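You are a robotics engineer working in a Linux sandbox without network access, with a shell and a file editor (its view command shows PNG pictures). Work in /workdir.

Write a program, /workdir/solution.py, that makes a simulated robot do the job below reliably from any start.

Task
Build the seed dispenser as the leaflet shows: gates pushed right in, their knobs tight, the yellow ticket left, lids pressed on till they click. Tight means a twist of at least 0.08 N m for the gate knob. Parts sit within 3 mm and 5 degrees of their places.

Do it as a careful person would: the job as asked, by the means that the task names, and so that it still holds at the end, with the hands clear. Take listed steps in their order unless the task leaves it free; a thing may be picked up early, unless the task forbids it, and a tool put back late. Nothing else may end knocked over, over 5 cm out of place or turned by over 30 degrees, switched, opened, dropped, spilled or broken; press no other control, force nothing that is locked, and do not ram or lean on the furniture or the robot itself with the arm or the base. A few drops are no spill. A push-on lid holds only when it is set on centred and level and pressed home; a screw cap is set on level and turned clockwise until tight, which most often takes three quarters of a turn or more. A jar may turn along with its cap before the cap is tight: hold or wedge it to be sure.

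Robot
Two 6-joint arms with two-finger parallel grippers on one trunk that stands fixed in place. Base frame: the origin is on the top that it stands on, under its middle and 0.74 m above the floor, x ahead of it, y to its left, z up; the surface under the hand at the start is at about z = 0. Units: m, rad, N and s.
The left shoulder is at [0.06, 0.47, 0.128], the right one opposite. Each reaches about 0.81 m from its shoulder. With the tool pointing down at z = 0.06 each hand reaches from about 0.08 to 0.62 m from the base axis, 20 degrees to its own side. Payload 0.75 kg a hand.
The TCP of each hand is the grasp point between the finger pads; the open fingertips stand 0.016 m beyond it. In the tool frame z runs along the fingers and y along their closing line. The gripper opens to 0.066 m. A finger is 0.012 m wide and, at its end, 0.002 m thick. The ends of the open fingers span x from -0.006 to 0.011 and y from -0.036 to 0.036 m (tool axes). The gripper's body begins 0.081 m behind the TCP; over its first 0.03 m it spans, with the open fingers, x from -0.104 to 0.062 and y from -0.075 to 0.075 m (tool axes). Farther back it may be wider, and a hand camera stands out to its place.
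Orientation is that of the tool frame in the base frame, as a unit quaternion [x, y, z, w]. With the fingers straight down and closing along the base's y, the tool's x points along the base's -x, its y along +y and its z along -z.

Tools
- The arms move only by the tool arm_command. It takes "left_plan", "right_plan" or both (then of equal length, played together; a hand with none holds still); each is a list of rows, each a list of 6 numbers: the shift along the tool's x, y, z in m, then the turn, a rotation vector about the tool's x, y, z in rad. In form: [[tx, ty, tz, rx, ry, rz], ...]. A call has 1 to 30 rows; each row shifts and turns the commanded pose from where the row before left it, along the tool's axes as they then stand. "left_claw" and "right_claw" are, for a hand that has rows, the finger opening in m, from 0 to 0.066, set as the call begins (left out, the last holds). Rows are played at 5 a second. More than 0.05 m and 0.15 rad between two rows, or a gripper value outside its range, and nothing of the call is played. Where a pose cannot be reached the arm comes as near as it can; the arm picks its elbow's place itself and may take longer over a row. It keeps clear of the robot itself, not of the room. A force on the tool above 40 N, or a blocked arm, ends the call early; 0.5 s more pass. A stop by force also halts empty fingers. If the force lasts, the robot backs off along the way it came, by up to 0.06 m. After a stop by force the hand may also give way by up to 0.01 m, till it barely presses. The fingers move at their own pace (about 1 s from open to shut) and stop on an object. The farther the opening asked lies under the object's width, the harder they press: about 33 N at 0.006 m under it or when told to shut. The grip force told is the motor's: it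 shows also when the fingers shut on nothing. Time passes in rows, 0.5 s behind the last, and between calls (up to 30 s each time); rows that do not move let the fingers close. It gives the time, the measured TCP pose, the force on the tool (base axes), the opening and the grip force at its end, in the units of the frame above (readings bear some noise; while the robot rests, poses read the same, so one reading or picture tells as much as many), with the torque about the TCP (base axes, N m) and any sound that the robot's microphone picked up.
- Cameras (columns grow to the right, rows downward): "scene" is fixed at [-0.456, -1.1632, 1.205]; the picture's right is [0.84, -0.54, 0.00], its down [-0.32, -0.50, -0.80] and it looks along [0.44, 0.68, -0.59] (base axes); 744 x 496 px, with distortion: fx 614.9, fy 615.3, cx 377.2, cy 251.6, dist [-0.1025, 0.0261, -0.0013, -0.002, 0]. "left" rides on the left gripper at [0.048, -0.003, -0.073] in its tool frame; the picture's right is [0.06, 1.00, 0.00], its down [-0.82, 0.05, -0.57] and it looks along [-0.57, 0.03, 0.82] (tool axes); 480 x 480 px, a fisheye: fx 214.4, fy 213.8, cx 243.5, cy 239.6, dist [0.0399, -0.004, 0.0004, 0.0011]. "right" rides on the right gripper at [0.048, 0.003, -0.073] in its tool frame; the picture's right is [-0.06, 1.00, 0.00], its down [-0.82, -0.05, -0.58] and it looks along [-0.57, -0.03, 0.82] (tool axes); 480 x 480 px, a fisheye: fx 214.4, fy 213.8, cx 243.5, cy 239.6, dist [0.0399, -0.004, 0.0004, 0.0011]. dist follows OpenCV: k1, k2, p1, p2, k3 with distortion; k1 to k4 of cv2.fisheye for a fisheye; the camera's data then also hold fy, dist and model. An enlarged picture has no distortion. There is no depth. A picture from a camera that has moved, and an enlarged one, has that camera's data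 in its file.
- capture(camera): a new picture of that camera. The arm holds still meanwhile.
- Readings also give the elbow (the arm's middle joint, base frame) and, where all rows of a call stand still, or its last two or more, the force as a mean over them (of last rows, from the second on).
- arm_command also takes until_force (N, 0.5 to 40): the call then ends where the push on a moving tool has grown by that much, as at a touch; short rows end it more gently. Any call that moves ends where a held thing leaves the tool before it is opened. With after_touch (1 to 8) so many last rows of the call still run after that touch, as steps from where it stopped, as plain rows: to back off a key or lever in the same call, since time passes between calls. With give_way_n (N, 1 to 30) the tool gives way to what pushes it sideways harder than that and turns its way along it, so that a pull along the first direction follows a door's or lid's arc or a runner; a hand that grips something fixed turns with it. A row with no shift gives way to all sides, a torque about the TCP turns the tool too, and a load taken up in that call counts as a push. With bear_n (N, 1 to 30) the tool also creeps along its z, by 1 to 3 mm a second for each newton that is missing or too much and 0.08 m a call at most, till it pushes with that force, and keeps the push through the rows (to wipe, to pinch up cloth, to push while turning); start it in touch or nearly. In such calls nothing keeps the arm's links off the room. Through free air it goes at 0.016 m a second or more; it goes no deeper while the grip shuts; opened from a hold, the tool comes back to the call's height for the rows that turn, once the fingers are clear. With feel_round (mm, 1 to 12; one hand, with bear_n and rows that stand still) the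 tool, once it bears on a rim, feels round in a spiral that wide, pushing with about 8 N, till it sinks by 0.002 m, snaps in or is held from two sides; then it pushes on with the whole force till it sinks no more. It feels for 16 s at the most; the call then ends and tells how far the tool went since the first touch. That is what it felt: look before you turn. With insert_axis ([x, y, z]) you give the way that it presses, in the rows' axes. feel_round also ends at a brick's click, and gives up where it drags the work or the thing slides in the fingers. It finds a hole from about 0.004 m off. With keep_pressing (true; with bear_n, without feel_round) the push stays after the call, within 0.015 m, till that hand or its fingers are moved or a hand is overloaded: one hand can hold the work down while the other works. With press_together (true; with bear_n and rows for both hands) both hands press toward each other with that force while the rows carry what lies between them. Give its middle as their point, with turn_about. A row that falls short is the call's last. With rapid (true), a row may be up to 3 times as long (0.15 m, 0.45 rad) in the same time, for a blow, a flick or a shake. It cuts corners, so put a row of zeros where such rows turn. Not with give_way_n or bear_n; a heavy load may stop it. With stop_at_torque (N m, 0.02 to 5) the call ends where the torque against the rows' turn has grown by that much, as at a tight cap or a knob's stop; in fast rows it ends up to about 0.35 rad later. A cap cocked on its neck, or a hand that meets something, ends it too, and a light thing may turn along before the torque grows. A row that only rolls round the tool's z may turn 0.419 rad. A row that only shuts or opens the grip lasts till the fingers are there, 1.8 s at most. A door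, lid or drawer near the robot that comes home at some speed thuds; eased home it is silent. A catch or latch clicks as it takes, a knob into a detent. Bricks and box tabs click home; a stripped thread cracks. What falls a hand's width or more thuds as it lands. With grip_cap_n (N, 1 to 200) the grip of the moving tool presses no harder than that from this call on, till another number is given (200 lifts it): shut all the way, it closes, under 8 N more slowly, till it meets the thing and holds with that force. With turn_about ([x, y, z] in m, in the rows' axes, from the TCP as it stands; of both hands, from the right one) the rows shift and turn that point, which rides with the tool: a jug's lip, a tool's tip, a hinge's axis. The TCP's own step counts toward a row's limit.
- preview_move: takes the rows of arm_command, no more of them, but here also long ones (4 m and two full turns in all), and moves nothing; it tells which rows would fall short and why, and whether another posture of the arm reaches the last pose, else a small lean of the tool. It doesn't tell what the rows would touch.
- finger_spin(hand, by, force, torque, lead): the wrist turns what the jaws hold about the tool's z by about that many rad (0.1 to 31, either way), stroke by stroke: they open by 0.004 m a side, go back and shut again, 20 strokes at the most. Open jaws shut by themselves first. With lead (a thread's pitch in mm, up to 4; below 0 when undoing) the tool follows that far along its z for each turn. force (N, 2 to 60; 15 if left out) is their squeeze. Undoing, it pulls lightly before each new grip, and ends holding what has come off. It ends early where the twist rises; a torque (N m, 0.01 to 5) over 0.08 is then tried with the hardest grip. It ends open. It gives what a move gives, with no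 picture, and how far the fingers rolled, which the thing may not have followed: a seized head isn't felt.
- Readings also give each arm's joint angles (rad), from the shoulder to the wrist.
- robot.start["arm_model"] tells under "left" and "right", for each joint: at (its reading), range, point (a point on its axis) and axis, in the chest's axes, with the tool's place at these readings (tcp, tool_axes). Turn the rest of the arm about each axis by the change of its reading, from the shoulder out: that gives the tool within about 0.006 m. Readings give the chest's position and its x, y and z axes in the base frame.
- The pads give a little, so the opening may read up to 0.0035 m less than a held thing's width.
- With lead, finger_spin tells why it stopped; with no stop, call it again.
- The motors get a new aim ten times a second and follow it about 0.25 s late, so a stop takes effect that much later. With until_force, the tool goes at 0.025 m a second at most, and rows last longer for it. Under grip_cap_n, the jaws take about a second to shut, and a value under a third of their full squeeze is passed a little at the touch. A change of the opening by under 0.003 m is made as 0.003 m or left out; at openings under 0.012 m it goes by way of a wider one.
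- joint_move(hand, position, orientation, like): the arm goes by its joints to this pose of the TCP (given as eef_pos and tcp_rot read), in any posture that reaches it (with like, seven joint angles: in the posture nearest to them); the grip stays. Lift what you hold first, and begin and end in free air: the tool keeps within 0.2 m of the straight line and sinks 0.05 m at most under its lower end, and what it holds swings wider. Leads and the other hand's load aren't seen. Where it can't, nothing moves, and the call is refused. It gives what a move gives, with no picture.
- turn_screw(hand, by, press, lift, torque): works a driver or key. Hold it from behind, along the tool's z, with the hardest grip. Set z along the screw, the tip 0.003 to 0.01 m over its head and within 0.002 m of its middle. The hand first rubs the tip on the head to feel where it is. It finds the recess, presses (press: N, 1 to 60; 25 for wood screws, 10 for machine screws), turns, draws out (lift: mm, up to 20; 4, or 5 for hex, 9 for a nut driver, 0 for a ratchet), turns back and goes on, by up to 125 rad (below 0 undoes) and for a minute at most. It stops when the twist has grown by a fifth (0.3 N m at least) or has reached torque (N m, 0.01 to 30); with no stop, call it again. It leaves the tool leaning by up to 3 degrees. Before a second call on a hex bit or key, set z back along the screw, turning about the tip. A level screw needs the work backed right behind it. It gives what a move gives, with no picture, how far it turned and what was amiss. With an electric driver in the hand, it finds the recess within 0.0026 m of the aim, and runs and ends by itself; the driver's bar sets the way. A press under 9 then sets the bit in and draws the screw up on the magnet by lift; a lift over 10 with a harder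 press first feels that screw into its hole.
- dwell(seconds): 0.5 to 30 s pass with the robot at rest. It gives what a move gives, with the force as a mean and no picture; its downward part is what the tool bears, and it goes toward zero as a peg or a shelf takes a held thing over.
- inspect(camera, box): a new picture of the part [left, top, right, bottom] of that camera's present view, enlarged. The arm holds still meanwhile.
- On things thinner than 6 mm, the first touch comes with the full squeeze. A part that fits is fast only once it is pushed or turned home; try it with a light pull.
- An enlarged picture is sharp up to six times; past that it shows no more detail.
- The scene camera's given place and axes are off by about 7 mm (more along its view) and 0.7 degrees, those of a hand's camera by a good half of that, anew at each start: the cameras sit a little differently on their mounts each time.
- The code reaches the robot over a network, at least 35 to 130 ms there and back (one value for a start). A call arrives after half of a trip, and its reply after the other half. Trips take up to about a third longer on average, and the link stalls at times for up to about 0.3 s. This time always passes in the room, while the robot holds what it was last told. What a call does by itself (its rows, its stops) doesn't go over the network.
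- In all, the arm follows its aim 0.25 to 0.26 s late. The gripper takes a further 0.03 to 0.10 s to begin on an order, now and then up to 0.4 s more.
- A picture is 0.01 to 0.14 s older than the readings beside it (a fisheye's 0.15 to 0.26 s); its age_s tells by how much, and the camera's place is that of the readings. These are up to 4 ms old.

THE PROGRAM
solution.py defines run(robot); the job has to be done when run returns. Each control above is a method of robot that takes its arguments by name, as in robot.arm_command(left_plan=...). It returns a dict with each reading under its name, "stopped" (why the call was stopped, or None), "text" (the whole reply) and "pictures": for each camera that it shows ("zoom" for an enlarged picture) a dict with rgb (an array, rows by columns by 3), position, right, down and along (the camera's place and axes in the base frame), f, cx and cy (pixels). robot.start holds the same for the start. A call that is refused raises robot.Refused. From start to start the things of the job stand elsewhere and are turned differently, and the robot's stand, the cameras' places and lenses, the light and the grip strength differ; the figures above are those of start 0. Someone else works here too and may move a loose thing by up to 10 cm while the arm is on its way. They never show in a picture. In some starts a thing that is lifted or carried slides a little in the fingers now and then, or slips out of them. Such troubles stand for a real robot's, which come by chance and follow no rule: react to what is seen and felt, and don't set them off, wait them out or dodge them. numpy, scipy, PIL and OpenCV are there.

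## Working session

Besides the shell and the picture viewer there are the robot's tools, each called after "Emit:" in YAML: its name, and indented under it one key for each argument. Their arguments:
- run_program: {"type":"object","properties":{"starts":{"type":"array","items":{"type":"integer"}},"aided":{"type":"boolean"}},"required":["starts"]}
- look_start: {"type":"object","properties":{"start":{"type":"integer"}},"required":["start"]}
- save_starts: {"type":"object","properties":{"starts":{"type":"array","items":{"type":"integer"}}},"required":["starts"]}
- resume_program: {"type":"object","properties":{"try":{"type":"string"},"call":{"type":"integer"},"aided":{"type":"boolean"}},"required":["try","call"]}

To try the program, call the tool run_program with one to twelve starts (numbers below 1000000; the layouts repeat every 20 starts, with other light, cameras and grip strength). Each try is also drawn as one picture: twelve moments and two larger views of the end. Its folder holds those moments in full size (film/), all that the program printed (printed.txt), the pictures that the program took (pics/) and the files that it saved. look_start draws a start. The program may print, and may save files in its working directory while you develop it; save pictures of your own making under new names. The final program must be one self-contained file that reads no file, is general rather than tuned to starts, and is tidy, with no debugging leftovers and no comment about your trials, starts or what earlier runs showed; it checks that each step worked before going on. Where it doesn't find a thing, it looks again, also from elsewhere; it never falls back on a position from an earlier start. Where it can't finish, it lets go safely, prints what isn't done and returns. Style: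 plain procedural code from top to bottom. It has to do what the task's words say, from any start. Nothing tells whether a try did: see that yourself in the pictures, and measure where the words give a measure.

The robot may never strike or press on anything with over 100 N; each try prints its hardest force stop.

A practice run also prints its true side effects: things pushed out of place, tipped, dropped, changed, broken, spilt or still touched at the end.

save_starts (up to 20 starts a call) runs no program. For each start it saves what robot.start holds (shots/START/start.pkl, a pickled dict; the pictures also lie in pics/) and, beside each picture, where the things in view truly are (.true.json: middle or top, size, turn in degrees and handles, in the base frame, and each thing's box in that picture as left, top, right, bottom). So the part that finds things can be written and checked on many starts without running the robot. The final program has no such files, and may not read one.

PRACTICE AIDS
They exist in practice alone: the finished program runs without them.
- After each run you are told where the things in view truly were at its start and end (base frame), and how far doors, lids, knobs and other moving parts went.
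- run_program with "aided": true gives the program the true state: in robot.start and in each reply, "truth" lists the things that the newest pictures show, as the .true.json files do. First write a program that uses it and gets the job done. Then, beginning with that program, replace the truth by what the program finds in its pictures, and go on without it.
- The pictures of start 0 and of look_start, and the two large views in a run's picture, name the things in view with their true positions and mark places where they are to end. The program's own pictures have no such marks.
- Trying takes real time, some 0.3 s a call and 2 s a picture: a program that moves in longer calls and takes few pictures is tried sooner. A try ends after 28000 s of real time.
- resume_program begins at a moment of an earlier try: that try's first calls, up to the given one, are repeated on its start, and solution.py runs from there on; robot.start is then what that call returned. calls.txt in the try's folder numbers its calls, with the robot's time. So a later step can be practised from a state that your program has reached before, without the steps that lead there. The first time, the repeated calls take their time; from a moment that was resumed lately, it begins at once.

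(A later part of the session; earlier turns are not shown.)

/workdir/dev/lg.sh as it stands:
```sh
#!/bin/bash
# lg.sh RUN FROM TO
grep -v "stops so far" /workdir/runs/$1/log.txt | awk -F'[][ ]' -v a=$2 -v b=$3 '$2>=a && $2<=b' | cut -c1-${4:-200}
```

```bash
cd /workdir; dev/lg.sh 040_start88 215 330 170 | grep -v "accept" | head -90
```

```text
[217 261s]   support grid 318
[219 263s]   support grid 290
[227 270s]   opening 46.7 grip 28.4
[229 273s]   in hand [-0.6 -0.1 -3.  -1.6 -0.5  0.1]
[229 273s] CHECKPOINT holding grid call 229 real 505 cpu 23
[230 273s]    > arm_command stopped in row 17 (left hand): the held thing left the tool; the commanded pose is now the measured one
[230 278s] PRINT Trouble: the left arm was stopped: stopped in row 17 (left hand): the held thing left the tool; the commanded pose is now the measured one.
[230 278s] RECOVER {'left': (['grid'], 0.0), 'right': ([], 0.0661)} set()
[230 278s] CHECKPOINT trouble call 230 real 513 cpu 24
[232 280s]     mv go 132.5 aside [4.8 4.8 0. ] turn [ 0.1  0.2 -0.1] F [-2.5, 3.8, -1.6] M [-0.03, -0.03, -0.04] e [-0.  -1.  -0.4 -0.1 -0.4  0.1] op 0.0
[233 281s]     mv go 132.7 aside [4.9 4.7 0. ] turn [ 0.1  0.2 -0.1] F [-3.2, 3.3, -1.0] M [-0.02, -0.01, -0.02] e [-0.  -1.  -0.4 -0.1 -0.4  0.1] op 0.0
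[238 287s] FIND AGAIN grid [425. 114.   0.   0.   0.   0.]
[240 290s]   NO MATCH #163 l ['rack', 'ticket 1'] (0.0, 0)
[240 290s]   NO MATCH #164 l ['hopper 2'] (np.float64(0.24), 434)
[240 290s]   NO MATCH #165 l ['hopper 1'] (np.float64(0.15), 244)
[240 290s] STRAY #168 grid [425. 114.   0.] 0.12 ['0.37/0.21 [445. 136.  34.] [-5. -1. 10.]', '0.34/0.20 [449. 115.  34.] [-4. -1. 11.]', '0.34/0.18 [441. 157.  33.] [-5.
[242 294s] STRAY #172 grid [445. 136.   0.] 0.04 ['0.46/0.41 [449. 115.  40.] [-3. -0. 11.]', '0.43/0.39 [449. 115.  39.] [ 2.  0. 11.]', '0.46/0.37 [445. 136.  39.] [-1.
[244 301s] STRAY #174 grid [445. 136.   0.] 0.04 ['0.81/0.59 [479. 137.  64.] [-36.  13. -65.]', '0.78/0.56 [479. 125.  65.] [36. 12. 82.]', '0.81/0.56 [479. 133.  64.] [
[244 301s] EXAMINE True
[244 301s] FOUND grid [449. 116.  32.   2.  -0.  11.]
[244 301s] CHECKPOINT found grid call 244 real 554 cpu 33
[244 301s] STEP grid 0
[244 301s]   PLAN grid 4.1 left grip [0. 0. 9.] yaw 0 tilt 10 True cpu 34
[244 301s] GRASP left grid grip [0. 0. 9.] yaw 0 tilt 10 [449. 116.  32.   2.  -0.  11.]
[247 315s]   support grid 201
[249 317s]   support grid 214
[257 325s]   opening 46.7 grip 27.4
[258 328s]     mv go 56.9 aside [27.3  4.9  0. ] turn [   0.2    3.8 -169.7] F [2.0, -1.5, -3.2] M [-0.04, -0.1, 0.01] e [-0.1 -1.7 -1.8  0.2  0.8  0.3] op 46.7
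[259 328s]   in hand [-0.1 -0.1 -1.7 -1.8  0.3  0. ]
[259 328s] CHECKPOINT holding grid call 259 real 588 cpu 34
[259 328s] PRINT Trouble: the left arm has no free way.
[259 328s] RECOVER {'left': (['grid'], 0.0467), 'right': ([], 0.0661)} set()
[259 328s] CHECKPOINT trouble call 259 real 594 cpu 40
[260 334s]     mv go 60.6 aside [26.7  4.3  0. ] turn [   0.3    0.7 -169.8] F [4.0, -2.5, 0.6] M [0.08, -0.01, -0.03] e [ 0.  -0.8 -0.5  0.1  0.2  0. ] op 46.7
[261 336s]     mv go 60.4 aside [26.6  4.4  0. ] turn [   0.2    0.7 -169.9] F [3.0, -3.2, 0.3] M [0.07, 0.01, 0.04] e [ 0.  -0.8 -0.6  0.1  0.2  0.1] op 46.7
[263 338s] STEP grid 0
[263 338s] CHECKPOINT holding grid call 263 real 609 cpu 40
[263 338s] PRINT Trouble: the left arm has no free way.
[263 338s] RECOVER {'left': (['grid'], 0.0467), 'right': ([], 0.0661)} set()
[263 338s] CHECKPOINT trouble call 263 real 620 cpu 46
[264 344s]     mv go 58.4 aside [24.8  4.4  0. ] turn [  -0.5    0.7 -170.2] F [1.5, -1.0, -1.4] M [-0.03, -0.03, 0.03] e [-0.  -1.1 -0.8  0.1  0.4  0.1] op 46.7
[265 346s]     mv go 58.6 aside [24.6  4.6  0. ] turn [  -0.6    0.8 -170.2] F [0.4, 0.4, -1.6] M [-0.11, -0.05, 0.0] e [-0.  -1.1 -0.7  0.1  0.3  0.1] op 46.7
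[267 348s] STEP grid 0
[267 348s] CHECKPOINT holding grid call 267 real 633 cpu 46
[267 348s] PRINT Trouble: the left arm has no free way.
[267 348s] RECOVER {'left': (['grid'], 0.0467), 'right': ([], 0.0661)} set()
[267 348s] CHECKPOINT trouble call 267 real 641 cpu 51
[268 354s]     mv go 58.3 aside [23.3  4.5  0. ] turn [  -1.     0.7 -170.7] F [3.5, -2.4, 0.0] M [0.05, 0.05, -0.03] e [-0.  -1.  -0.7  0.2  0.3  0.1] op 46.7
[269 355s]     mv go 58.3 aside [23.3  4.5  0. ] turn [  -1.     0.7 -170.7] F [1.3, -0.8, 0.0] M [-0.04, 0.02, -0.03] e [-0.  -1.  -0.7  0.2  0.3  0.1] op 46.7
[271 357s] STEP grid 0
[271 357s] CHECKPOINT holding grid call 271 real 655 cpu 52
[271 357s] PRINT Trouble: the left arm has no free way.
[271 357s] RECOVER {'left': (['grid'], 0.0467), 'right': ([], 0.0661)} set()
[271 357s] CHECKPOINT trouble call 271 real 661 cpu 57
[272 363s]     mv go 57.3 aside [21.9  4.6  0. ] turn [  -1.5    0.5 -171.2] F [6.0, -3.9, 0.6] M [0.13, 0.07, 0.01] e [ 0.  -1.  -0.8  0.2  0.3  0.2] op 46.7
[273 365s]     mv go 57.3 aside [21.8  4.7  0. ] turn [  -1.5    0.6 -171.2] F [3.0, -2.0, -1.0] M [-0.01, 0.03, -0.02] e [ 0.  -1.  -0.8  0.2  0.3  0.2] op 46.7
[275 367s] STEP grid 0
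[275 367s] CHECKPOINT holding grid call 275 real 674 cpu 57
[275 367s] PRINT Trouble: the left arm has no free way.
[275 367s] RECOVER {'left': (['grid'], 0.0467), 'right': ([], 0.0661)} set()
[275 367s] CHECKPOINT trouble call 275 real 680 cpu 62
[276 373s]     mv go 57.8 aside [20.1  5.2  0. ] turn [  -2.1    0.7 -171.5] F [-3.5, 1.5, -1.4] M [-0.07, -0.13, 0.0] e [-0.  -1.  -0.5  0.2 -0.  -0.1] op 46.7
[277 374s]     mv go 57.9 aside [20.1  5.2  0. ] turn [  -2.1    0.7 -171.5] F [-3.6, 3.0, -1.2] M [-0.04, -0.05, 0.0] e [-0.  -1.  -0.5  0.2 -0.  -0.1] op 46.7
[279 376s] STEP grid 0
[279 376s] CHECKPOINT holding grid call 279 real 693 cpu 62
[279 376s] PRINT Trouble: the left arm has no free way.
[279 376s] RECOVER {'left': (['grid'], 0.0467), 'right': ([], 0.0661)} set()
[279 376s] CHECKPOINT trouble call 279 real 698 cpu 68
[280 382s]     mv go 58.8 aside [18.6  5.2  0. ] turn [  -2.9    0.6 -171.8] F [-0.2, 0.0, -0.6] M [0.01, -0.01, 0.0] e [ 0.  -1.  -0.4  0.1 -0.1 -0.1] op 46.7
[281 383s]     mv go 58.7 aside [18.6  5.2  0. ] turn [  -2.9    0.6 -171.8] F [3.7, -1.6, 0.3] M [0.06, 0.1, 0.02] e [ 0.  -1.  -0.4  0.1 -0.1 -0.1] op 46.7
[283 385s] STEP grid 0
[283 385s] ENTER grid False go 58.7 aside [18.5  5.3  0. ] turn [  -2.9    0.7 -171.8]
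[284 389s]     mv go 132.8 aside [18.4  6.   0. ] turn [  -2.9    1.1 -171.9] F [-7.7, 6.1, -3.2] M [-0.06, -0.11, 0.01] e [-0.  -0.2 -1.4  0.3  0.4  0.2] op 46.7
[284 389s] CHECKPOINT holding grid call 284 real 715 cpu 68
[286 397s]     mv go 136.0 aside [-0.7  1.2  0. ] turn [ 0.   0.2 -0.1] F [-2.9, 3.6, -1.4] M [0.08, 0.09, -0.01] e [ 0.1 -0.2 -1.1 -0.2 -0.2  0.2] op 46.7
[287 397s]   LOOK grid True go 136.3 aside [1.1 1.4 0. ] turn [0.  0.5 0. ]
[288 399s]     mv go 133.3 aside [ 2.2 -3.   0. ] turn [-0.6  0.1 -0. ] F [1.3, -1.4, 2.6] M [0.08, 0.1, 0.02] e [ 0.2 -0.5  0.1 -0.4 -0.3  0.5] op 46.7
[289 399s]     mv go 127.2 aside [-1.2 -1.2  0. ] turn [-0.   0.2 -0. ] F [5.8, -6.2, 0.9] M [0.12, 0.04, -0.01] e [-0.  -2.1  0.1 -0.2 -0.4  0.2] op 46.7
[290 400s]     mv go 128.5 aside [-1.3 -0.2  0. ] turn [-0.1  0.2  0.1] F [2.3, -3.1, -2.3] M [-0.09, -0.11, 0.0] e [-0.2 -1.9 -0.6 -0.1  0.1 -0.2] op 46.7
[291 403s]     mv go 44.5 aside [3.1 1.3 0. ] turn [ 0.2 -0.1 -0.1] F [0.4, -1.2, 0.7] M [0.08, 0.1, -0.01] e [ 0.1 -0.4  0.4 -0.2 -0.7  0.5] op 46.7
[294 409s]   LOOK grid True go 42.0 aside [2.3 1.7 0. ] turn [-0.2 -0.9 -0.2]
[295 411s]     mv go 26.6 aside [-0.7 -0.7  0. ] turn [-0.3 -0.5 -0.2] F [1.1, -0.7, 2.1] M [0.08, 0.05, 0.02] e [ 0.  -0.  -0.5  0.2  0.3  0.3] op 46.7
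[296 411s]     mv go 19.9 aside [-3.1 -0.1  0. ] turn [0.1 0.5 0. ] F [-2.7, 3.1, -0.1] M [-0.05, -0.07, 0.01] e [-0.2 -0.4 -0.5 -0.2 -0.2  0.1] op 46.7
[298 411s]   LOOK grid True go 19.8 aside [-3.  -0.2  0. ] turn [0.1 0.7 0.1]
[299 413s]     mv go 19.0 aside [-0.5  1.7  0. ] turn [ 0.4  0.5 -0. ] F [-3.2, 3.1, 0.1] M [0.09, 0.09, 0.02] e [-0.2 -0.4 -0.8 -0.1 -0.4  0.1] op 46.7
[300 414s]     mv go 17.2 aside [0.5 0.5 0. ] turn [ 0.5  0.4 -0.1] F [-3.7, 4.2, 0.1] M [0.03, 0.11, 0.0] e [-0.1 -0.6 -0.5 -0.1 -0.7  0.4] op 46.7
[301 414s]     mv go 17.5 aside [ 1.6 -0.3  0. ] turn [0.2 0.2 0.2] F [-1.3, 1.6, 1.9] M [0.1, 0.1, 0.05] e [ 0.1 -0.6 -0.1 -0.1 -0.8  0.3] op 46.7
[302 415s]     mv go 16.5 aside [ 2.4 -1.5  0. ] turn [-0.  -0.3  0.3] F [1.8, -3.1, 2.9] M [0.33, 0.01, 0.05] e [ 0.1 -0.6  0.   0.1 -0.2 -0. ] op 46.7
[303 416s]     mv go 14.1 aside [-0.6  0.1  0. ] turn [0.  0.  0.3] F [6.2, -6.1, -2.2] M [0.1, 0.03, 0.04] e [ 0.1 -2.  -0.1  0.1 -0.1 -0. ] op 46.7
[304 417s]     mv go 14.3 aside [-0.6  0.2  0. ] turn [0.  0.  0.3] F [5.1, -5.2, -1.7] M [0.13, 0.05, 0.0] e [-0.1 -2.  -0.1  0.2 -0.3 -0.2] op 46.7
```

```bash
cd /workdir; cat src/i_plan.py
```

```text
# ---------------------------------------------------------------- the leaflet, and how to hold each part

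# The steps in their order: the kind of part and its side (1 left, -1 right, 0 middle).
LEAFLET = [("panel", -1), ("panel", 1), ("pan", 0), ("grid", 0), ("bracket", 0)] + \
          [(kind, side) for kind in ("spout", "gate", "knob", "hopper", "pane", "ticket", "lid") for side in (-1, 1)]

# For each kind: what takes it, its place in that (mm), how deep it goes in (mm) and how hard it is pressed home (N).
SEATS = {"panel": ("foot", (0, 84, 12), 24, 9), "pan": ("foot", (0, 0, 12), 5, 2), "grid": ("pan", (0, 0, 4), 14, 2),
         "bracket": ("foot", (0, 0, 99), 25, 10), "spout": ("bracket", (0, 45, -6), 36, 7),
         "gate": ("spout", (-27, 0, 39.8), 60, 0), "knob": ("gate", (-36, 0, 17.8), 9.2, 0),
         "hopper": ("spout", (0, 0, 49), 15, 8), "pane": ("hopper", (-22, 0, 43.5), 71.5, 0),
         "ticket": ("hopper", (-42.6, 0, 92), 12, 2), "lid": ("hopper", (0, 0, 108.5), 6.5, 0)}

APPROACHES = {"pan": 135, "grid": 135, "lid": 35}

# The steps by which a tip enters a mouth: how far before it, and how much too high (mm).
# The gate comes in high and is then laid on the shelf in front of its slot.
STRAIGHT_IN = [(6, 0), (4, 0), (2, 0), (0, 0), (-2, 0), (-4, 0)]
ENTRIES = {"gate": [(5, 3), (1, 3), (-3, 3), (-5, 1.5), (-6, 0), (-7, -0.7), (-10, -0.5), (-13, -0.3), (-16, 0)],
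           "knob": [(6, 0), (4, 0), (2, 0), (0, 0), (-1.2, 0), (-3.5, 0)]}

# Where the pads may pinch each kind (x, y, z in mm), the hand's yaw there, the width held and the opening before.
GRIPS = {"panel": [(0, 0, 98, 0, 12, 30)],
         "pan": [(-48.9, 0, 12.5, -90, 2.2, 18), (48.9, 0, 12.5, -90, 2.2, 18)],
         "grid": [(0, 0, 8, 0, 46.4, 58), (-18, 0, 8, 0, 46.4, 58)],
         "bracket": [(0, 0, 23, 0, 52.6, 66)],
         "spout": [(0, 0, 59, 0, 49, 66), (0, 0, 59, -90, 49, 66)],
         "gate": [(-36, 0, 11, 0, 15.7, 30)],
         "knob": [(-4, 0, 11, 0, 25, 42)],
         "hopper": [(0, 0, 103, 0, 58, 66), (36.5, 0, 105, -90, 3, 20), (8, -27.5, 105, 0, 3, 20), (8, 27.5, 105, 0, 3, 20)],
         "pane": [(0, 2, 57, -90, 3, 13)],
         "ticket": [(0, 4, 38, -90, 3, 16)],
         "lid": [(0, 0, 17, 0, 6.9, 24)]}
# More places for the pads, on parts that have toppled: with the fingers closing across the part, and along its height.
SPARE_GRIPS = {"spout": [(0, 0, 42.5, 0, 56, 66), (0, 0, 18, 0, 36, 54), (0, 0, 18, -90, 36, 54)]
               + [(s * x, s * y, 57, yaw, 4, 20) for s in SIDES for x, y, yaw in ((0, 22.5, 0), (22.5, 0, -90))],
               "hopper": [(12, 0, 75, 0, 58, 66), (0, 0, 8, 0, 40, 58), (0, 0, 8, -90, 40, 58), (-42.6, 0, 96, 0, 50, 64)]
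               + [(s * x, s * y, 7, yaw, 3, 18) for s in SIDES for x, y, yaw in ((0, 18.5, 0), (18.5, 0, -90))],
               "knob": [(0, 0, 9.5, 0, 25, 42)]}
LENGTHWISE_GRIPS = {"spout": [(s * x, s * y, 50, 0, 28, 44) for s in SIDES for x, y in ((0, 24.5), (24.5, 0))],
                    "hopper": [(-44.5, 0, 96.2, 0, 15.5, 30)], "knob": [(0, 0, 9.5, 0, 19, 36)]}
# The flat parts are passed from hand to hand, and the giver holds them low on one side.
GIVING_GRIPS = {"pane": [(0, -19, 38, 90, 3, 16)], "ticket": [(0, -16, 22, 90, 3, 16)]}
SAME_WHEN_TURNED = {"panel": 180, "pan": 180, "grid": 180, "pane": 180, "lid": 180, "knob": 30}


def seat_for(kind, side):
    holder, (x, y, z), depth, force = SEATS[kind]
    return SimpleNamespace(kind=kind, side=side, holder=state.mounted.get((holder, side)) or state.mounted[holder, 0],
                           pose=pose(x * MM, side * y * MM, z * MM), depth=depth * MM, force=force,
                           drop=0.0175 if kind == "pane" else 0.0, approach=APPROACHES.get(kind, depth + 20) * MM,
                           steps=np.array(ENTRIES.get(kind, STRAIGHT_IN)) * MM, out=np.array([-1, 0, 0] if kind == "gate" else [0, 0, 1]))


def short_of(seat, distance):
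    """A part's pose when it still has that far to go into its seat."""
    return where(seat.holder) @ pose(*seat.out * distance) @ seat.pose


def tool_for(name, seat, distance):
    return short_of(seat, distance) @ inv(state.value[name])


def offset_from(name, seat):
    """How far a part is from its seat: the distance still to go, the shift aside, and the turn."""
    d = untwist(inv(short_of(seat, 0)) @ where(name))
    return d[:3] @ seat.out, d[:3] - (d[:3] @ seat.out) * seat.out, d[3:]


def has_entered(name, seat, spare=0.0):
    to_go, aside, tilt = offset_from(name, seat)
    return -0.01 < to_go < seat.depth + seat.steps[-2, 0] - 0.0002 + spare \
        and np.linalg.norm(aside) < 0.006 and np.linalg.norm(tilt[:2]) < 5.5 * DEG


def is_fast(name, seat):
    """Whether a part may have caught in its seat, so that it mustn't be pulled at."""
    return has_entered(name, seat) and (seat.kind == "knob" or state.clicked)


def is_near(name, seat):
    to_go, aside, _ = offset_from(name, seat)
    return -0.01 < to_go < seat.approach - 0.005 and np.linalg.norm(aside) < 0.02


def grips_at(places, tilts, flips=(0, 180), roll=0):
    """Ways to hold a part, each with the tool's pose in the part's frame."""
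    return [SimpleNamespace(tool=pose(x * MM, y * MM, (z + (0 if roll else 2.2 * np.sin(2 * abs(tilt) * DEG))) * MM, roll=roll)
                            @ pointing(0, 0, 0, yaw + flip, tilt) @ PINCH,
                            width=width * MM, opening=opening * MM, tilt=tilt, cost=rank / 4 + roll / 60)
            for rank, (x, y, z, yaw, width, opening) in enumerate(places) for flip in flips for tilt in tilts]


@cache
def all_grips(kind):
    """The ways to hold a kind of part from any side, in which only the pads touch it."""
    part, tilts = as_obstacles([(MODELS[kind], np.eye(4))]), range(-180, 180, 10)
    grips = grips_at(GRIPS[kind] + SPARE_GRIPS.get(kind, []), tilts) + grips_at(LENGTHWISE_GRIPS.get(kind, []), tilts, roll=90)
    return [grip for grip in grips
            if all(clearance(hand_bodies(grip.tool, opening), part, 0.002, False) > 0 for opening in (grip.opening, grip.width + 0.002))]


def hold_on(name):
    """The grip in which a part now truly lies."""
    return SimpleNamespace(tool=inv(state.value[name]), opening=state.grip[state.parent[name]].opening, cost=0)


def turns_of(kind):
    return [pose(yaw=yaw) for yaw in range(0, 360, SAME_WHEN_TURNED.get(kind, 360))]


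def awkward(q):
    """How near postures come to a stretched arm, a straight wrist or a joint's end."""
    return 12 * (1.0 - q[..., 2]).clip(0) ** 2 + 6 * (0.7 - q[..., 4]).clip(0) ** 2 + 20 * (q[..., 4] - 1.9).clip(0) ** 2 \
        + 0.1 * q[..., 5] ** 2 + 6 * (np.abs(q[..., 5]) - 2.4).clip(0) ** 2


def strain(hand, poses, opening, obstacles, margin=0.007):
    """How hard it is for the empty hand to work at some tool poses; infinite where it can't."""
    worst = 0.0
    for T in poses:
        q = joints_to(hand, T)
        if q is None:
            return np.inf
        bodies = hand_bodies(T, opening)
        fingers, rest = clearance(bodies[:2], obstacles), clearance(bodies[2:] + link_bodies(hand, q), obstacles)
        if fingers < min(0.001, margin) or rest < margin:
            return np.inf
        worst = max(worst, awkward(q) + 100 * (0.02 - rest) + 300 * max(0, 0.004 - fingers))
    return worst


def strain_at(hand, T, grip, obstacles):
    """The strain of taking or leaving a part that lies at T."""
    tool = T @ grip.tool
    poses = [tool, backed(tool, 0.06), raised(tool, 0.04), backed(tool, 0.025)]
    return leaning(tool) + (strain(hand, poses, grip.opening, obstacles) if leaning(tool) < np.inf else 0)


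def strain_in(seat, tool, opening, obstacles, margin):
    """The strain of putting a part into its seat with the tool at this pose in the part's frame."""
    poses = [short_of(seat, distance) @ tool for distance in (seat.drop, seat.depth, seat.approach)]
    return strain("left", poses + [backed(poses[0], 0.04)], opening, obstacles, margin)


def mounting_grips(kind, seat, but):
    """The grips with which the left hand can put a part into its seat, each with its cost."""
    obstacles = obstacles_for("left", but, other_arm=False)
    grips = grips_at(GRIPS[kind], (0,), (0,)) if kind == "knob" else grips_at(GRIPS[kind], range(0, 51, 10))
    costs = [(grip.cost + (grip.tilt / 32) ** 2 + strain_in(seat, grip.tool, grip.opening, obstacles, 0.002), grip) for grip in grips]
    return [(cost, grip) for cost, grip in costs if cost < np.inf]


def can_mount(name, seat):
    """Whether a part can still go into its seat as it now lies in the left hand."""
    hold = hold_on(name)
    return strain_in(seat, hold.tool, hold.opening, obstacles_for("left", other_arm=False), -0.002) < np.inf


def grip_in_seat(name, seat):
    """The grip with which the left hand can take hold again of a part that it has left at its seat, or None."""
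    obstacles = obstacles_for("left", [name], other_arm=False)
    costs = [(cost + strain("left", [backed(where(name) @ grip.tool, d) for d in (0, 0.06)], grip.opening, obstacles, -0.001), grip)
             for cost, grip in mounting_grips(kind_of(name), seat, [name])]
    return min([(np.inf, None)] + costs, key=lambda c: c[0])[1]


def staging_places(name, obstacles):
    """Poses on the table, between the arms, in which a part might be set down, each with its cost."""
    rests, spots = resting_poses(kind_of(name)), []
    middle = np.array([0.27, 0.03]) if where(name)[1, 3] < 0.2 else np.array([0.3, 0.3])
    for spot in sorted(product(np.arange(0.12, 0.52, 0.02), np.arange(-0.2, 0.5, 0.02)), key=lambda s: np.linalg.norm(s - middle)):
        if len(spots) < 18 and all(np.hypot(*np.subtract(spot, other)) > 0.05 for other in spots):
            if clearance([(MODELS[kind_of(name)], pose(*spot) @ rests[0])], obstacles, floor=False) > 0.015:
                spots.append(spot)
    return [(3 * np.linalg.norm(spot - middle) + (0 if stands(rest) else 3), pose(*spot, 0, yaw) @ rest)
            for spot in spots for rest in rests for yaw in range(0, 360, 30)
            if not (stands(rest) and kind_of(name) in GIVING_GRIPS)]


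def leaning(tools):
    """The cost of working with the tool off the vertical, the more so with its motor underneath."""
    lean = np.degrees(np.arccos(-tools[..., 2, 2].clip(-1, 1)))
    return np.where(lean < 72, (lean / 40) ** 2 + tools[..., 2, 0].clip(0), np.inf)


def shortest_way(cost, finish, stay):
    """The cheapest chain of holds and places, where cost[hold, place] is that of taking or leaving the part there,
    finish that of ending in a hold and stay that of using a place. It starts at place 0, or else in hold 0."""
    onward = finish
    for moves in range(3):
        from_place = (cost + onward[:, None]).min(0)
        onward = np.minimum(finish, (cost + (from_place + stay)).min(1))
    from_place = (cost + onward[:, None]).min(0)
    chain = [((cost[:, 0] + onward).argmin(), 0)] if from_place[0] < np.inf else []
    hold = chain[0][0] if chain else 0
    while onward[hold] < finish[hold]:
        place = (cost[hold] + from_place + stay).argmin()
        chain.append((hold, place))
        hold = (cost[:, place] + onward).argmin()
        chain.append((hold, place))
    return chain, sum(cost[link] for link in chain) + sum(stay[place] for _, place in chain if place) / 2 + finish[hold]


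def plan_moves(name, goals, per_move, ignoring=()):
    """Plans how to get a part into one of the holds that will do (cost, hand, grip), setting it down and taking it
    anew where needed. Tells the first step. Steps are judged by reach alone until they turn up in the best plan."""
    kind, carrier = kind_of(name), state.parent[name]
    obstacles = obstacles_for("left", [name, *ignoring], other_arm=False)
    present = hold_on(name) if carrier in HANDS else None
    holds = [(np.inf, carrier, present)] + goals + [(np.inf, hand, grip) for hand in HANDS for grip in all_grips(kind)]
    stay, places = map(np.array, zip((np.inf, where(name)), *staging_places(name, obstacles)))
    cost = np.full((len(holds), len(places)), np.inf, np.float32)
    for row, (_, hand, grip) in zip(cost, holds):
        for turned in turns_of(kind) if grip else ():
            tools = places @ (turned @ grip.tool)
            row[:] = np.fmin(row, awkward(postures(hand, tools)) + leaning(tools) + grip.cost + 0.8)
    cost[:, 0] = np.inf if present else cost[:, 0]
    finish, chosen = np.array([final for final, _, _ in holds], np.float32), {}
    for attempt in range(2500):
        chain, total = shortest_way(cost, finish, (stay + per_move).astype(np.float32))
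        if total == np.inf:
            break
        if all(link in chosen for link in chain):
            return SimpleNamespace(cost=total, name=name, hand=holds[chain[0][0]][1], grip=holds[chain[0][0]][2],
                                   pose=chosen[chain[0]], last=len(chain) == 1)
        for hold, place in set(chain) - set(chosen):
            _, hand, grip = holds[hold]
            cost[hold, place], chosen[hold, place] = min(
                ((strain_at(hand, places[place] @ turned, grip, obstacles) + grip.cost, places[place] @ turned)
                 for turned in turns_of(kind)), key=lambda option: option[0])
            if place and clearance([(MODELS[kind], places[place])], obstacles, floor=False) < 0.012:
                stay[place] = np.inf
    return SimpleNamespace(cost=np.inf)


@cache
def meeting_places():
    """Poses between the arms in which a part may be held out, and their costs. It is best held upright."""
    turns = np.array(list(product(range(-180, 180, 30), range(-90, 91, 30), range(-90, 91, 15))))
    spots = np.array([pose(*spot) for spot in product((0.27, 0.22), (0.06, 0.0, -0.06), (0.18, 0.24))])
    places = spots[:, None] @ np.array([pose(0, 0, 0, *angles) for angles in turns])
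    return places.reshape(-1, 4, 4), np.tile((np.abs(turns) - 15).clip(0).sum(1) / 25, len(spots))


def best_meeting(name, giver, hold, offers):
    """Where a hand that holds a part should hold it out, and by which of some grips (each with a cost) the other takes it."""
    taker, (places, extra), choices = other_hand(giver), meeting_places(), []
    giving = extra + awkward(postures(giver, places @ hold.tool))
    in_place = as_obstacles(hand_bodies(hold.tool, hold.opening))
    for (cost, grip), turned in product(offers, turns_of(kind_of(name))):
        if clearance(hand_bodies(turned @ grip.tool, grip.opening), in_place, floor=False) > 0.001:
            least = giving + cost + awkward(postures(taker, places @ turned @ grip.tool))
            choices += [(least[k], cost + extra[k], places[k], grip, turned) for k in np.argsort(least)[:20] if least[k] < np.inf]
    best, room = SimpleNamespace(cost=np.inf), thing_bodies([name]) + state.furniture
    for least, cost, T, grip, turned in sorted(choices, key=lambda choice: choice[0]):
        tool = T @ hold.tool
        cost += strain(giver, [tool, backed(tool, 0.05)], hold.opening, as_obstacles(room)) if least < best.cost else np.inf
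        if cost < best.cost:
            obstacles = as_obstacles(room + hand_bodies(tool, hold.opening) + link_bodies(giver, joints_to(giver, tool)))
            cost += strain(taker, [backed(T @ turned @ grip.tool, d) for d in (0, 0.06)], grip.opening, obstacles)
            best = SimpleNamespace(cost=cost, tool=tool, grip=grip, turned=turned) if cost < best.cost else best
    return best


def giving_grips(name, mounting):
    """The grips with which the right hand can pass a flat part on to be mounted, each with its cost."""
    grips = grips_at(GIVING_GRIPS[kind_of(name)], range(30, 101, 10), (0,))
    costs = [(abs(60 - grip.tilt) / 10 + best_meeting(name, "right", grip, mounting).cost, grip) for grip in grips]
    return [(cost, grip) for cost, grip in costs if cost < np.inf]
```

```bash
cd /workdir; cat src/k_fit.py
```

```text
# ---------------------------------------------------------------- fitting a held part into its seat

STIFFNESS, JOINT_STIFFNESS = 1000.0, np.array([150, 220, 320, 90, 110, 25])
THREAD, PITCH, TIGHT = 0.0068, 0.001, 0.2
# Where a gate is pushed (in its own frame), and with what (in the tool frame).
KNOB_FRONT, FINGERTIP = np.array([-48.6, 0, 26]) * MM, np.array([-1.5, 0, 16.3]) * MM


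def play_of(name):
    """How far a mounted part may lie from the middle of its seat."""
    return spread((2.5, 0.4, 0.3), (0.3, 0.3, 0.8)) if kind_of(name) == "gate" else spread(0.4, 0.4)


def watch(hand, name, seat):
    """Takes the idle hand to where its camera shows a part go into its seat."""
    worker, model = other_hand(hand), MODELS[kind_of(name)]
    working = [reach_for(worker, tool_for(name, seat, d)) for d in (seat.depth + 0.005, 0.02)]
    busy = [body for q in working for body in hand_bodies(true_tool(worker, q), 0.066) + link_bodies(worker, q)]
    obstacles = obstacles_for(hand, extra=busy)
    T = short_of(seat, seat.depth)
    target = carry(T, middle_of(model) * [1, 1, 0.5])
    choices = []
    for yaw in range(0, 121, 15):
        for tilt in (40, 55, 70, 85):
            for distance in (0.18, 0.24, 0.3):
                tool = pointing(*target, yaw_of(T) + (yaw if hand == "right" else -yaw), tilt) @ pose(-0.045, 0, 0.073 - distance)
                q = joints_to(hand, tool)
                if q is not None and q[2] > 0.6:
                    choices.append((abs(yaw - 50) / 150 + abs(tilt - 62) / 150 + distance, q, tool))
    usable = []
    for cost, q, tool in choices:
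        if arm_clearance(hand, q, obstacles, 0.066) > 0.024:
            eye = carry(tool, state.value[hand + " camera"][:3, 3])
            cost -= shown_share(eye, model, T, thing_bodies([name]) + busy[:3])
            cost -= shown_share(eye, MODELS[kind_of(seat.holder)], where(seat.holder), thing_bodies([name, seat.holder]))
            usable.append((cost, q, tool))
    for _, q, tool in sorted(usable, key=lambda c: c[0])[:6]:
        if find_path(hand, q) is not None:
            return travel(hand, tool, claw=0.066)


def look_at_joint(name, seat):
    """Looks at a part and its seat with both cameras. Tells whether the part was seen."""
    built, near = ([thing for thing in with_contents(base) if not carried_by(thing, name)] for base in ("foot", seat.holder))
    views = [photograph(hand, outline_of([name] + near)) for hand in HANDS if not state.parked[hand]]
    if not any([sense(view, body) for view in views for body in ([built] if seat.holder == "foot" else [built, near])]):
        raise Trouble("the dispenser is not where it was", "foot")
    return sense_together(views, name)


def look_at_held(name, seat):
    """The same, for a part that may have slid in the fingers."""
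    loosen(name, about_pinch(name, SLIDING))
    return look_at_joint(name, seat)


def tip_of(name, seat):
    """The middle of the end of a held part that goes in first, in the tool frame."""
    return carry(state.value[name], np.where(seat.out < 0, MODELS[kind_of(name)]["high"], 0))


def line_up(hand, name, seat):
    """Brings a held part's tip to just before the mouth of its seat, by the pictures."""
    loosen("foot", NUDGED)
    if seat.holder != "foot":
        loosen(seat.holder, play_of(seat.holder))
    if not look_at_held(name, seat):
        raise Trouble("the %s doesn't show in the hand" % kind_of(name))
    if not can_mount(name, seat):
        raise Trouble("the %s has slid in the fingers" % kind_of(name))
    glide(hand, raised(tool_for(name, seat, seat.depth + 0.013), seat.steps[0, 1]), 0.006)
    nudge(hand, raised(tool_for(name, seat, seat.depth + 0.009), seat.steps[0, 1]), tip_of(name, seat))
    look_at_joint(name, seat)


def advance(hand, name, seat, distance, high=0.0):
    """A short move to that far from the seat, but never back. Tells how far the tip stays behind, and aside."""
    distance, tip = min(distance, offset_from(name, seat)[0]), tip_of(name, seat)
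    goal = raised(tool_for(name, seat, distance), high)
    nudge(hand, goal, tip)
    miss = (carry(where(hand), tip) - carry(goal, tip)) @ where(seat.holder)[:3, :3]
    return miss @ seat.out, np.linalg.norm(np.cross(miss, seat.out))


def press(hand, force):
    """Pushes down till the hand has fallen as far behind its command as that force takes."""
    start, sent = where(hand)[2, 3], 0.0
    for step in range(6):
        missing = force / STIFFNESS - sent + start - where(hand)[2, 3]
        if missing < 0.0008:
            break
        send(hand, [joints_for(hand, raised(tool_at(hand, state.aim[hand]), -missing))], 0.003, rest=1)
        sent += missing


def roll(hand, angle, step, **limit):
    """Turns the tool about its own axis, clockwise for a positive angle. Tells whether a limit stopped it."""
    for part in np.diff(np.linspace(0, angle, 1 + int(np.ceil(abs(angle) / step / 30)))):
        count = int(np.ceil(abs(part) / step))
        note(state.robot.arm_command(**{hand + "_plan": [[0, 0, 0, 0, 0, part / count]] * count}, **limit))
        state.aim[hand] = state.aim[hand] + np.eye(6)[5] * MIRROR[hand] * part
        if state.reply["stopped"]:
            lose_aim(hand)
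            if "torque" not in state.reply["stopped"]:
                raise Trouble("the %s arm was stopped: %s" % (hand, state.reply["stopped"]))
            return True
    return False


def room_to_roll(hand, way):
    """How far the wrist can still turn clockwise (way 1) or back (way -1)."""
    return way * 2.7 - MIRROR[hand][5] * state.aim[hand][5]


def feels_tight(hand):
    """Twists a little further, step by step, till the knob resists with well over the torque that is asked."""
    for step in range(10):
        roll(hand, 0.025, 0.025)
        if -np.dot(state.reply[hand + "_moment"], where(hand)[:3, 2]) > TIGHT:
            return True
    return False


def centre_on(hand, name):
    centred = where(hand).copy()
    centred[:3, 3] = (where(name) @ state.grip[hand].tool)[:3, 3]
    steer(hand, centred, within=1.2, tries=2)


def screw_on(hand, name, seat):
    """Turns a knob that sits on its stud, stroke by stroke, till it is tight. The gate slides freely, so the hand keeps its place."""
    park(other_hand(hand))
    slot, height = seat_for("gate", seat.side), min(THREAD, offset_from(name, seat)[0])
    advance(hand, name, seat, height - 0.003)
    believe(seat.holder, slot.holder, slot.pose, play_of(seat.holder))
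    for stroke in range(12):
        angle = room_to_roll(hand, 1)
        tight = roll(hand, angle, 0.3 if height > 0.003 else 0.1, stop_at_torque=0.1) and feels_tight(hand)
        height = 0 if tight else max(0, height - PITCH * angle / (2 * np.pi))
        believe(name, seat.holder, raised(seat.pose, height), spread(0.7, 0.8))
        if tight or stroke == 0:
            relax(hand)
        if tight:
            return centre_on(hand, name)
        set_claw(hand, 0.048)
        centre_on(hand, name)
        roll(hand, room_to_roll(hand, -1), 0.4)
        centre_on(hand, name)
        set_claw(hand, 0.0)
        if not fills_grip(hand, state.grip[hand]):
            raise Trouble("the knob has left the fingers")
    raise Trouble("the knob doesn't get tight")


def click_on(hand, name, seat):
    """Presses a lid harder and harder till it clicks."""
    glide(hand, tool_for(name, seat, 0), 0.003)
    brace = -2.5 * jacobian(hand, state.q[hand])[2] / JOINT_STIFFNESS
    for step in range(16):
        clicked = state.clicked
        send(hand, [state.aim[hand] + brace], 0.003, rest=1)
        if clicked or state.reply[hand + "_force"][2] > 35:
            break
    relax(hand)
    if not state.clicked:
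        raise Trouble("the lid doesn't click")


def lead_tip(hand, name, seat):
    """Leads a tip through the mouth of its seat. It makes sure of its aim just before, and gives up if it is held back."""
    held_back = 0.0
    for before, high in list(seat.steps) + [seat.steps[-1]]:
        for attempt in range(3 if 0 < before < 0.003 else 1):
            behind, aside = advance(hand, name, seat, seat.depth + before, high)
            if aside < 0.0009:
                break
        held_back = held_back + behind if behind > 0.001 else 0.0
        if held_back > 0.01 or before == seat.steps[-1, 0] and has_entered(name, seat):
            return


def lead_in(hand, name, seat):
    """Carries a held part to its seat and leads its tip in."""
    travel(hand, raised(tool_for(name, seat, seat.approach), seat.steps[0, 1]))
    if seat.approach > seat.depth + 0.03:
        look_at_joint(name, seat)
        steer(hand, tool_for(name, seat, seat.approach - 0.005), within=2)
        glide(hand, tool_for(name, seat, seat.depth + 0.027), 0.008)
    watch(other_hand(hand), name, seat)
    for attempt in range(4):
        line_up(hand, name, seat)
        lead_tip(hand, name, seat)
        felt = has_entered(name, seat)
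        if seat.kind == "gate" or not felt:
            relax(hand)
        look_at_held(name, seat)
        if has_entered(name, seat, 0.0015 * felt):
            return
        glide(hand, tool_for(name, seat, seat.depth + 0.02), 0.006, rest=2)
    raise Trouble("the %s won't go in" % seat.kind)


def slide_in(hand, name, seat):
    """Pushes a part along its seat in short steps. Where it sticks it is steered on, and where it jams it is set straight anew."""
    def to_go():
        return offset_from(name, seat)[0] - seat.drop

    jammed = True
    for step in range(14):
        if to_go() < 0.004:
            return
        if jammed:
            nudge(hand, tool_for(name, seat, seat.drop + to_go() + (0.002 if step else -0.001)))
        enough = max(0.004, to_go() - 0.003)
        glide(hand, pose(*-where(seat.holder)[:3, :3] @ seat.out * min(to_go(), 0.009)) @ where(hand), 0.004)
        for push in range(3):
            if to_go() > enough:
                nudge(hand, tool_for(name, seat, seat.drop + to_go() - 0.002))
        jammed = to_go() > enough
        if jammed:
            relax(hand)
            look_at_held(name, seat)
    raise Trouble("the %s jams" % seat.kind)


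def sits_right(name, seat, spare=0.0):
    """Whether a part is in its seat, with none of its corners standing proud."""
    corners = corners_of(MODELS[kind_of(name)])
    proud = ((carry(inv(short_of(seat, 0)) @ where(name), corners) - corners) @ seat.out).max()
    limit = {"gate": 0.002, "pan": 0.0025, "grid": 0.004}.get(kind_of(name), 0.003)
    return proud < limit + spare and np.linalg.norm(offset_from(name, seat)[1]) < 0.003 + spare


def drive_home(hand, name, seat):
    """Takes a part that has entered its seat the rest of the way."""
    if seat.kind == "knob":
        return screw_on(hand, name, seat)
    if seat.kind == "lid":
        return click_on(hand, name, seat)
    slide_in(hand, name, seat)
    if seat.kind == "gate":
        steer(hand, tool_for(name, seat, -0.001), tip_of(name, seat), tries=2)
    else:
        glide(hand, tool_for(name, seat, seat.drop), 0.004)
        press(hand, seat.force)
    relax(hand)
    look_at_joint(name, seat)
    if not sits_right(name, seat, 0.0015 + 1.3 * seat.drop):
        raise Trouble("the %s is stuck on its way in" % seat.kind)


def install(hand, name, seat):
    """Puts a held part into its seat, lets go of it, and looks whether it stays there."""
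    if not has_entered(name, seat):
        lead_in(hand, name, seat)
    drive_home(hand, name, seat)
    believe(name, seat.holder, seat.pose, play_of(name))
    state.mounted[seat.kind, seat.side] = name
    withdraw(hand)
    if not (look_at_joint(name, seat) and sits_right(name, seat)) and seat.kind != "lid":
        del state.mounted[seat.kind, seat.side]
        raise Trouble("the %s is not in its place" % seat.kind)
    believe(name, seat.holder, seat.pose, play_of(name))


def push_gate(slot):
    """Looks whether a gate is still right in, and pushes at its knob with shut fingers until it is."""
    def tool(distance):
        return short_of(slot, distance) @ pointing(*KNOB_FRONT, -25, 30) @ pose(*-FINGERTIP)

    gate = state.mounted["gate", slot.side]
    park("right")
    travel("left", tool(0.035), claw=0.066)
    for attempt in range(4):
        believe(gate, slot.holder, slot.pose, play_of(gate))
        seen = look_at_joint(gate, slot)
        out = offset_from(gate, slot)[0] if seen else 0.01
        if out < 0.001 + 0.0004 * attempt:
            return
        set_claw("left", 0.0)
        glide("left", tool(out + 0.007), 0.006)
        for distance in [*np.arange(out + 0.003, 0, -0.003), -0.001 - 0.0007 * attempt]:
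            nudge("left", tool(distance), FINGERTIP)
        glide("left", tool(0.035), 0.004, rest=2)
        set_claw("left", 0.066)
    raise Trouble("the gate won't go right in")
```

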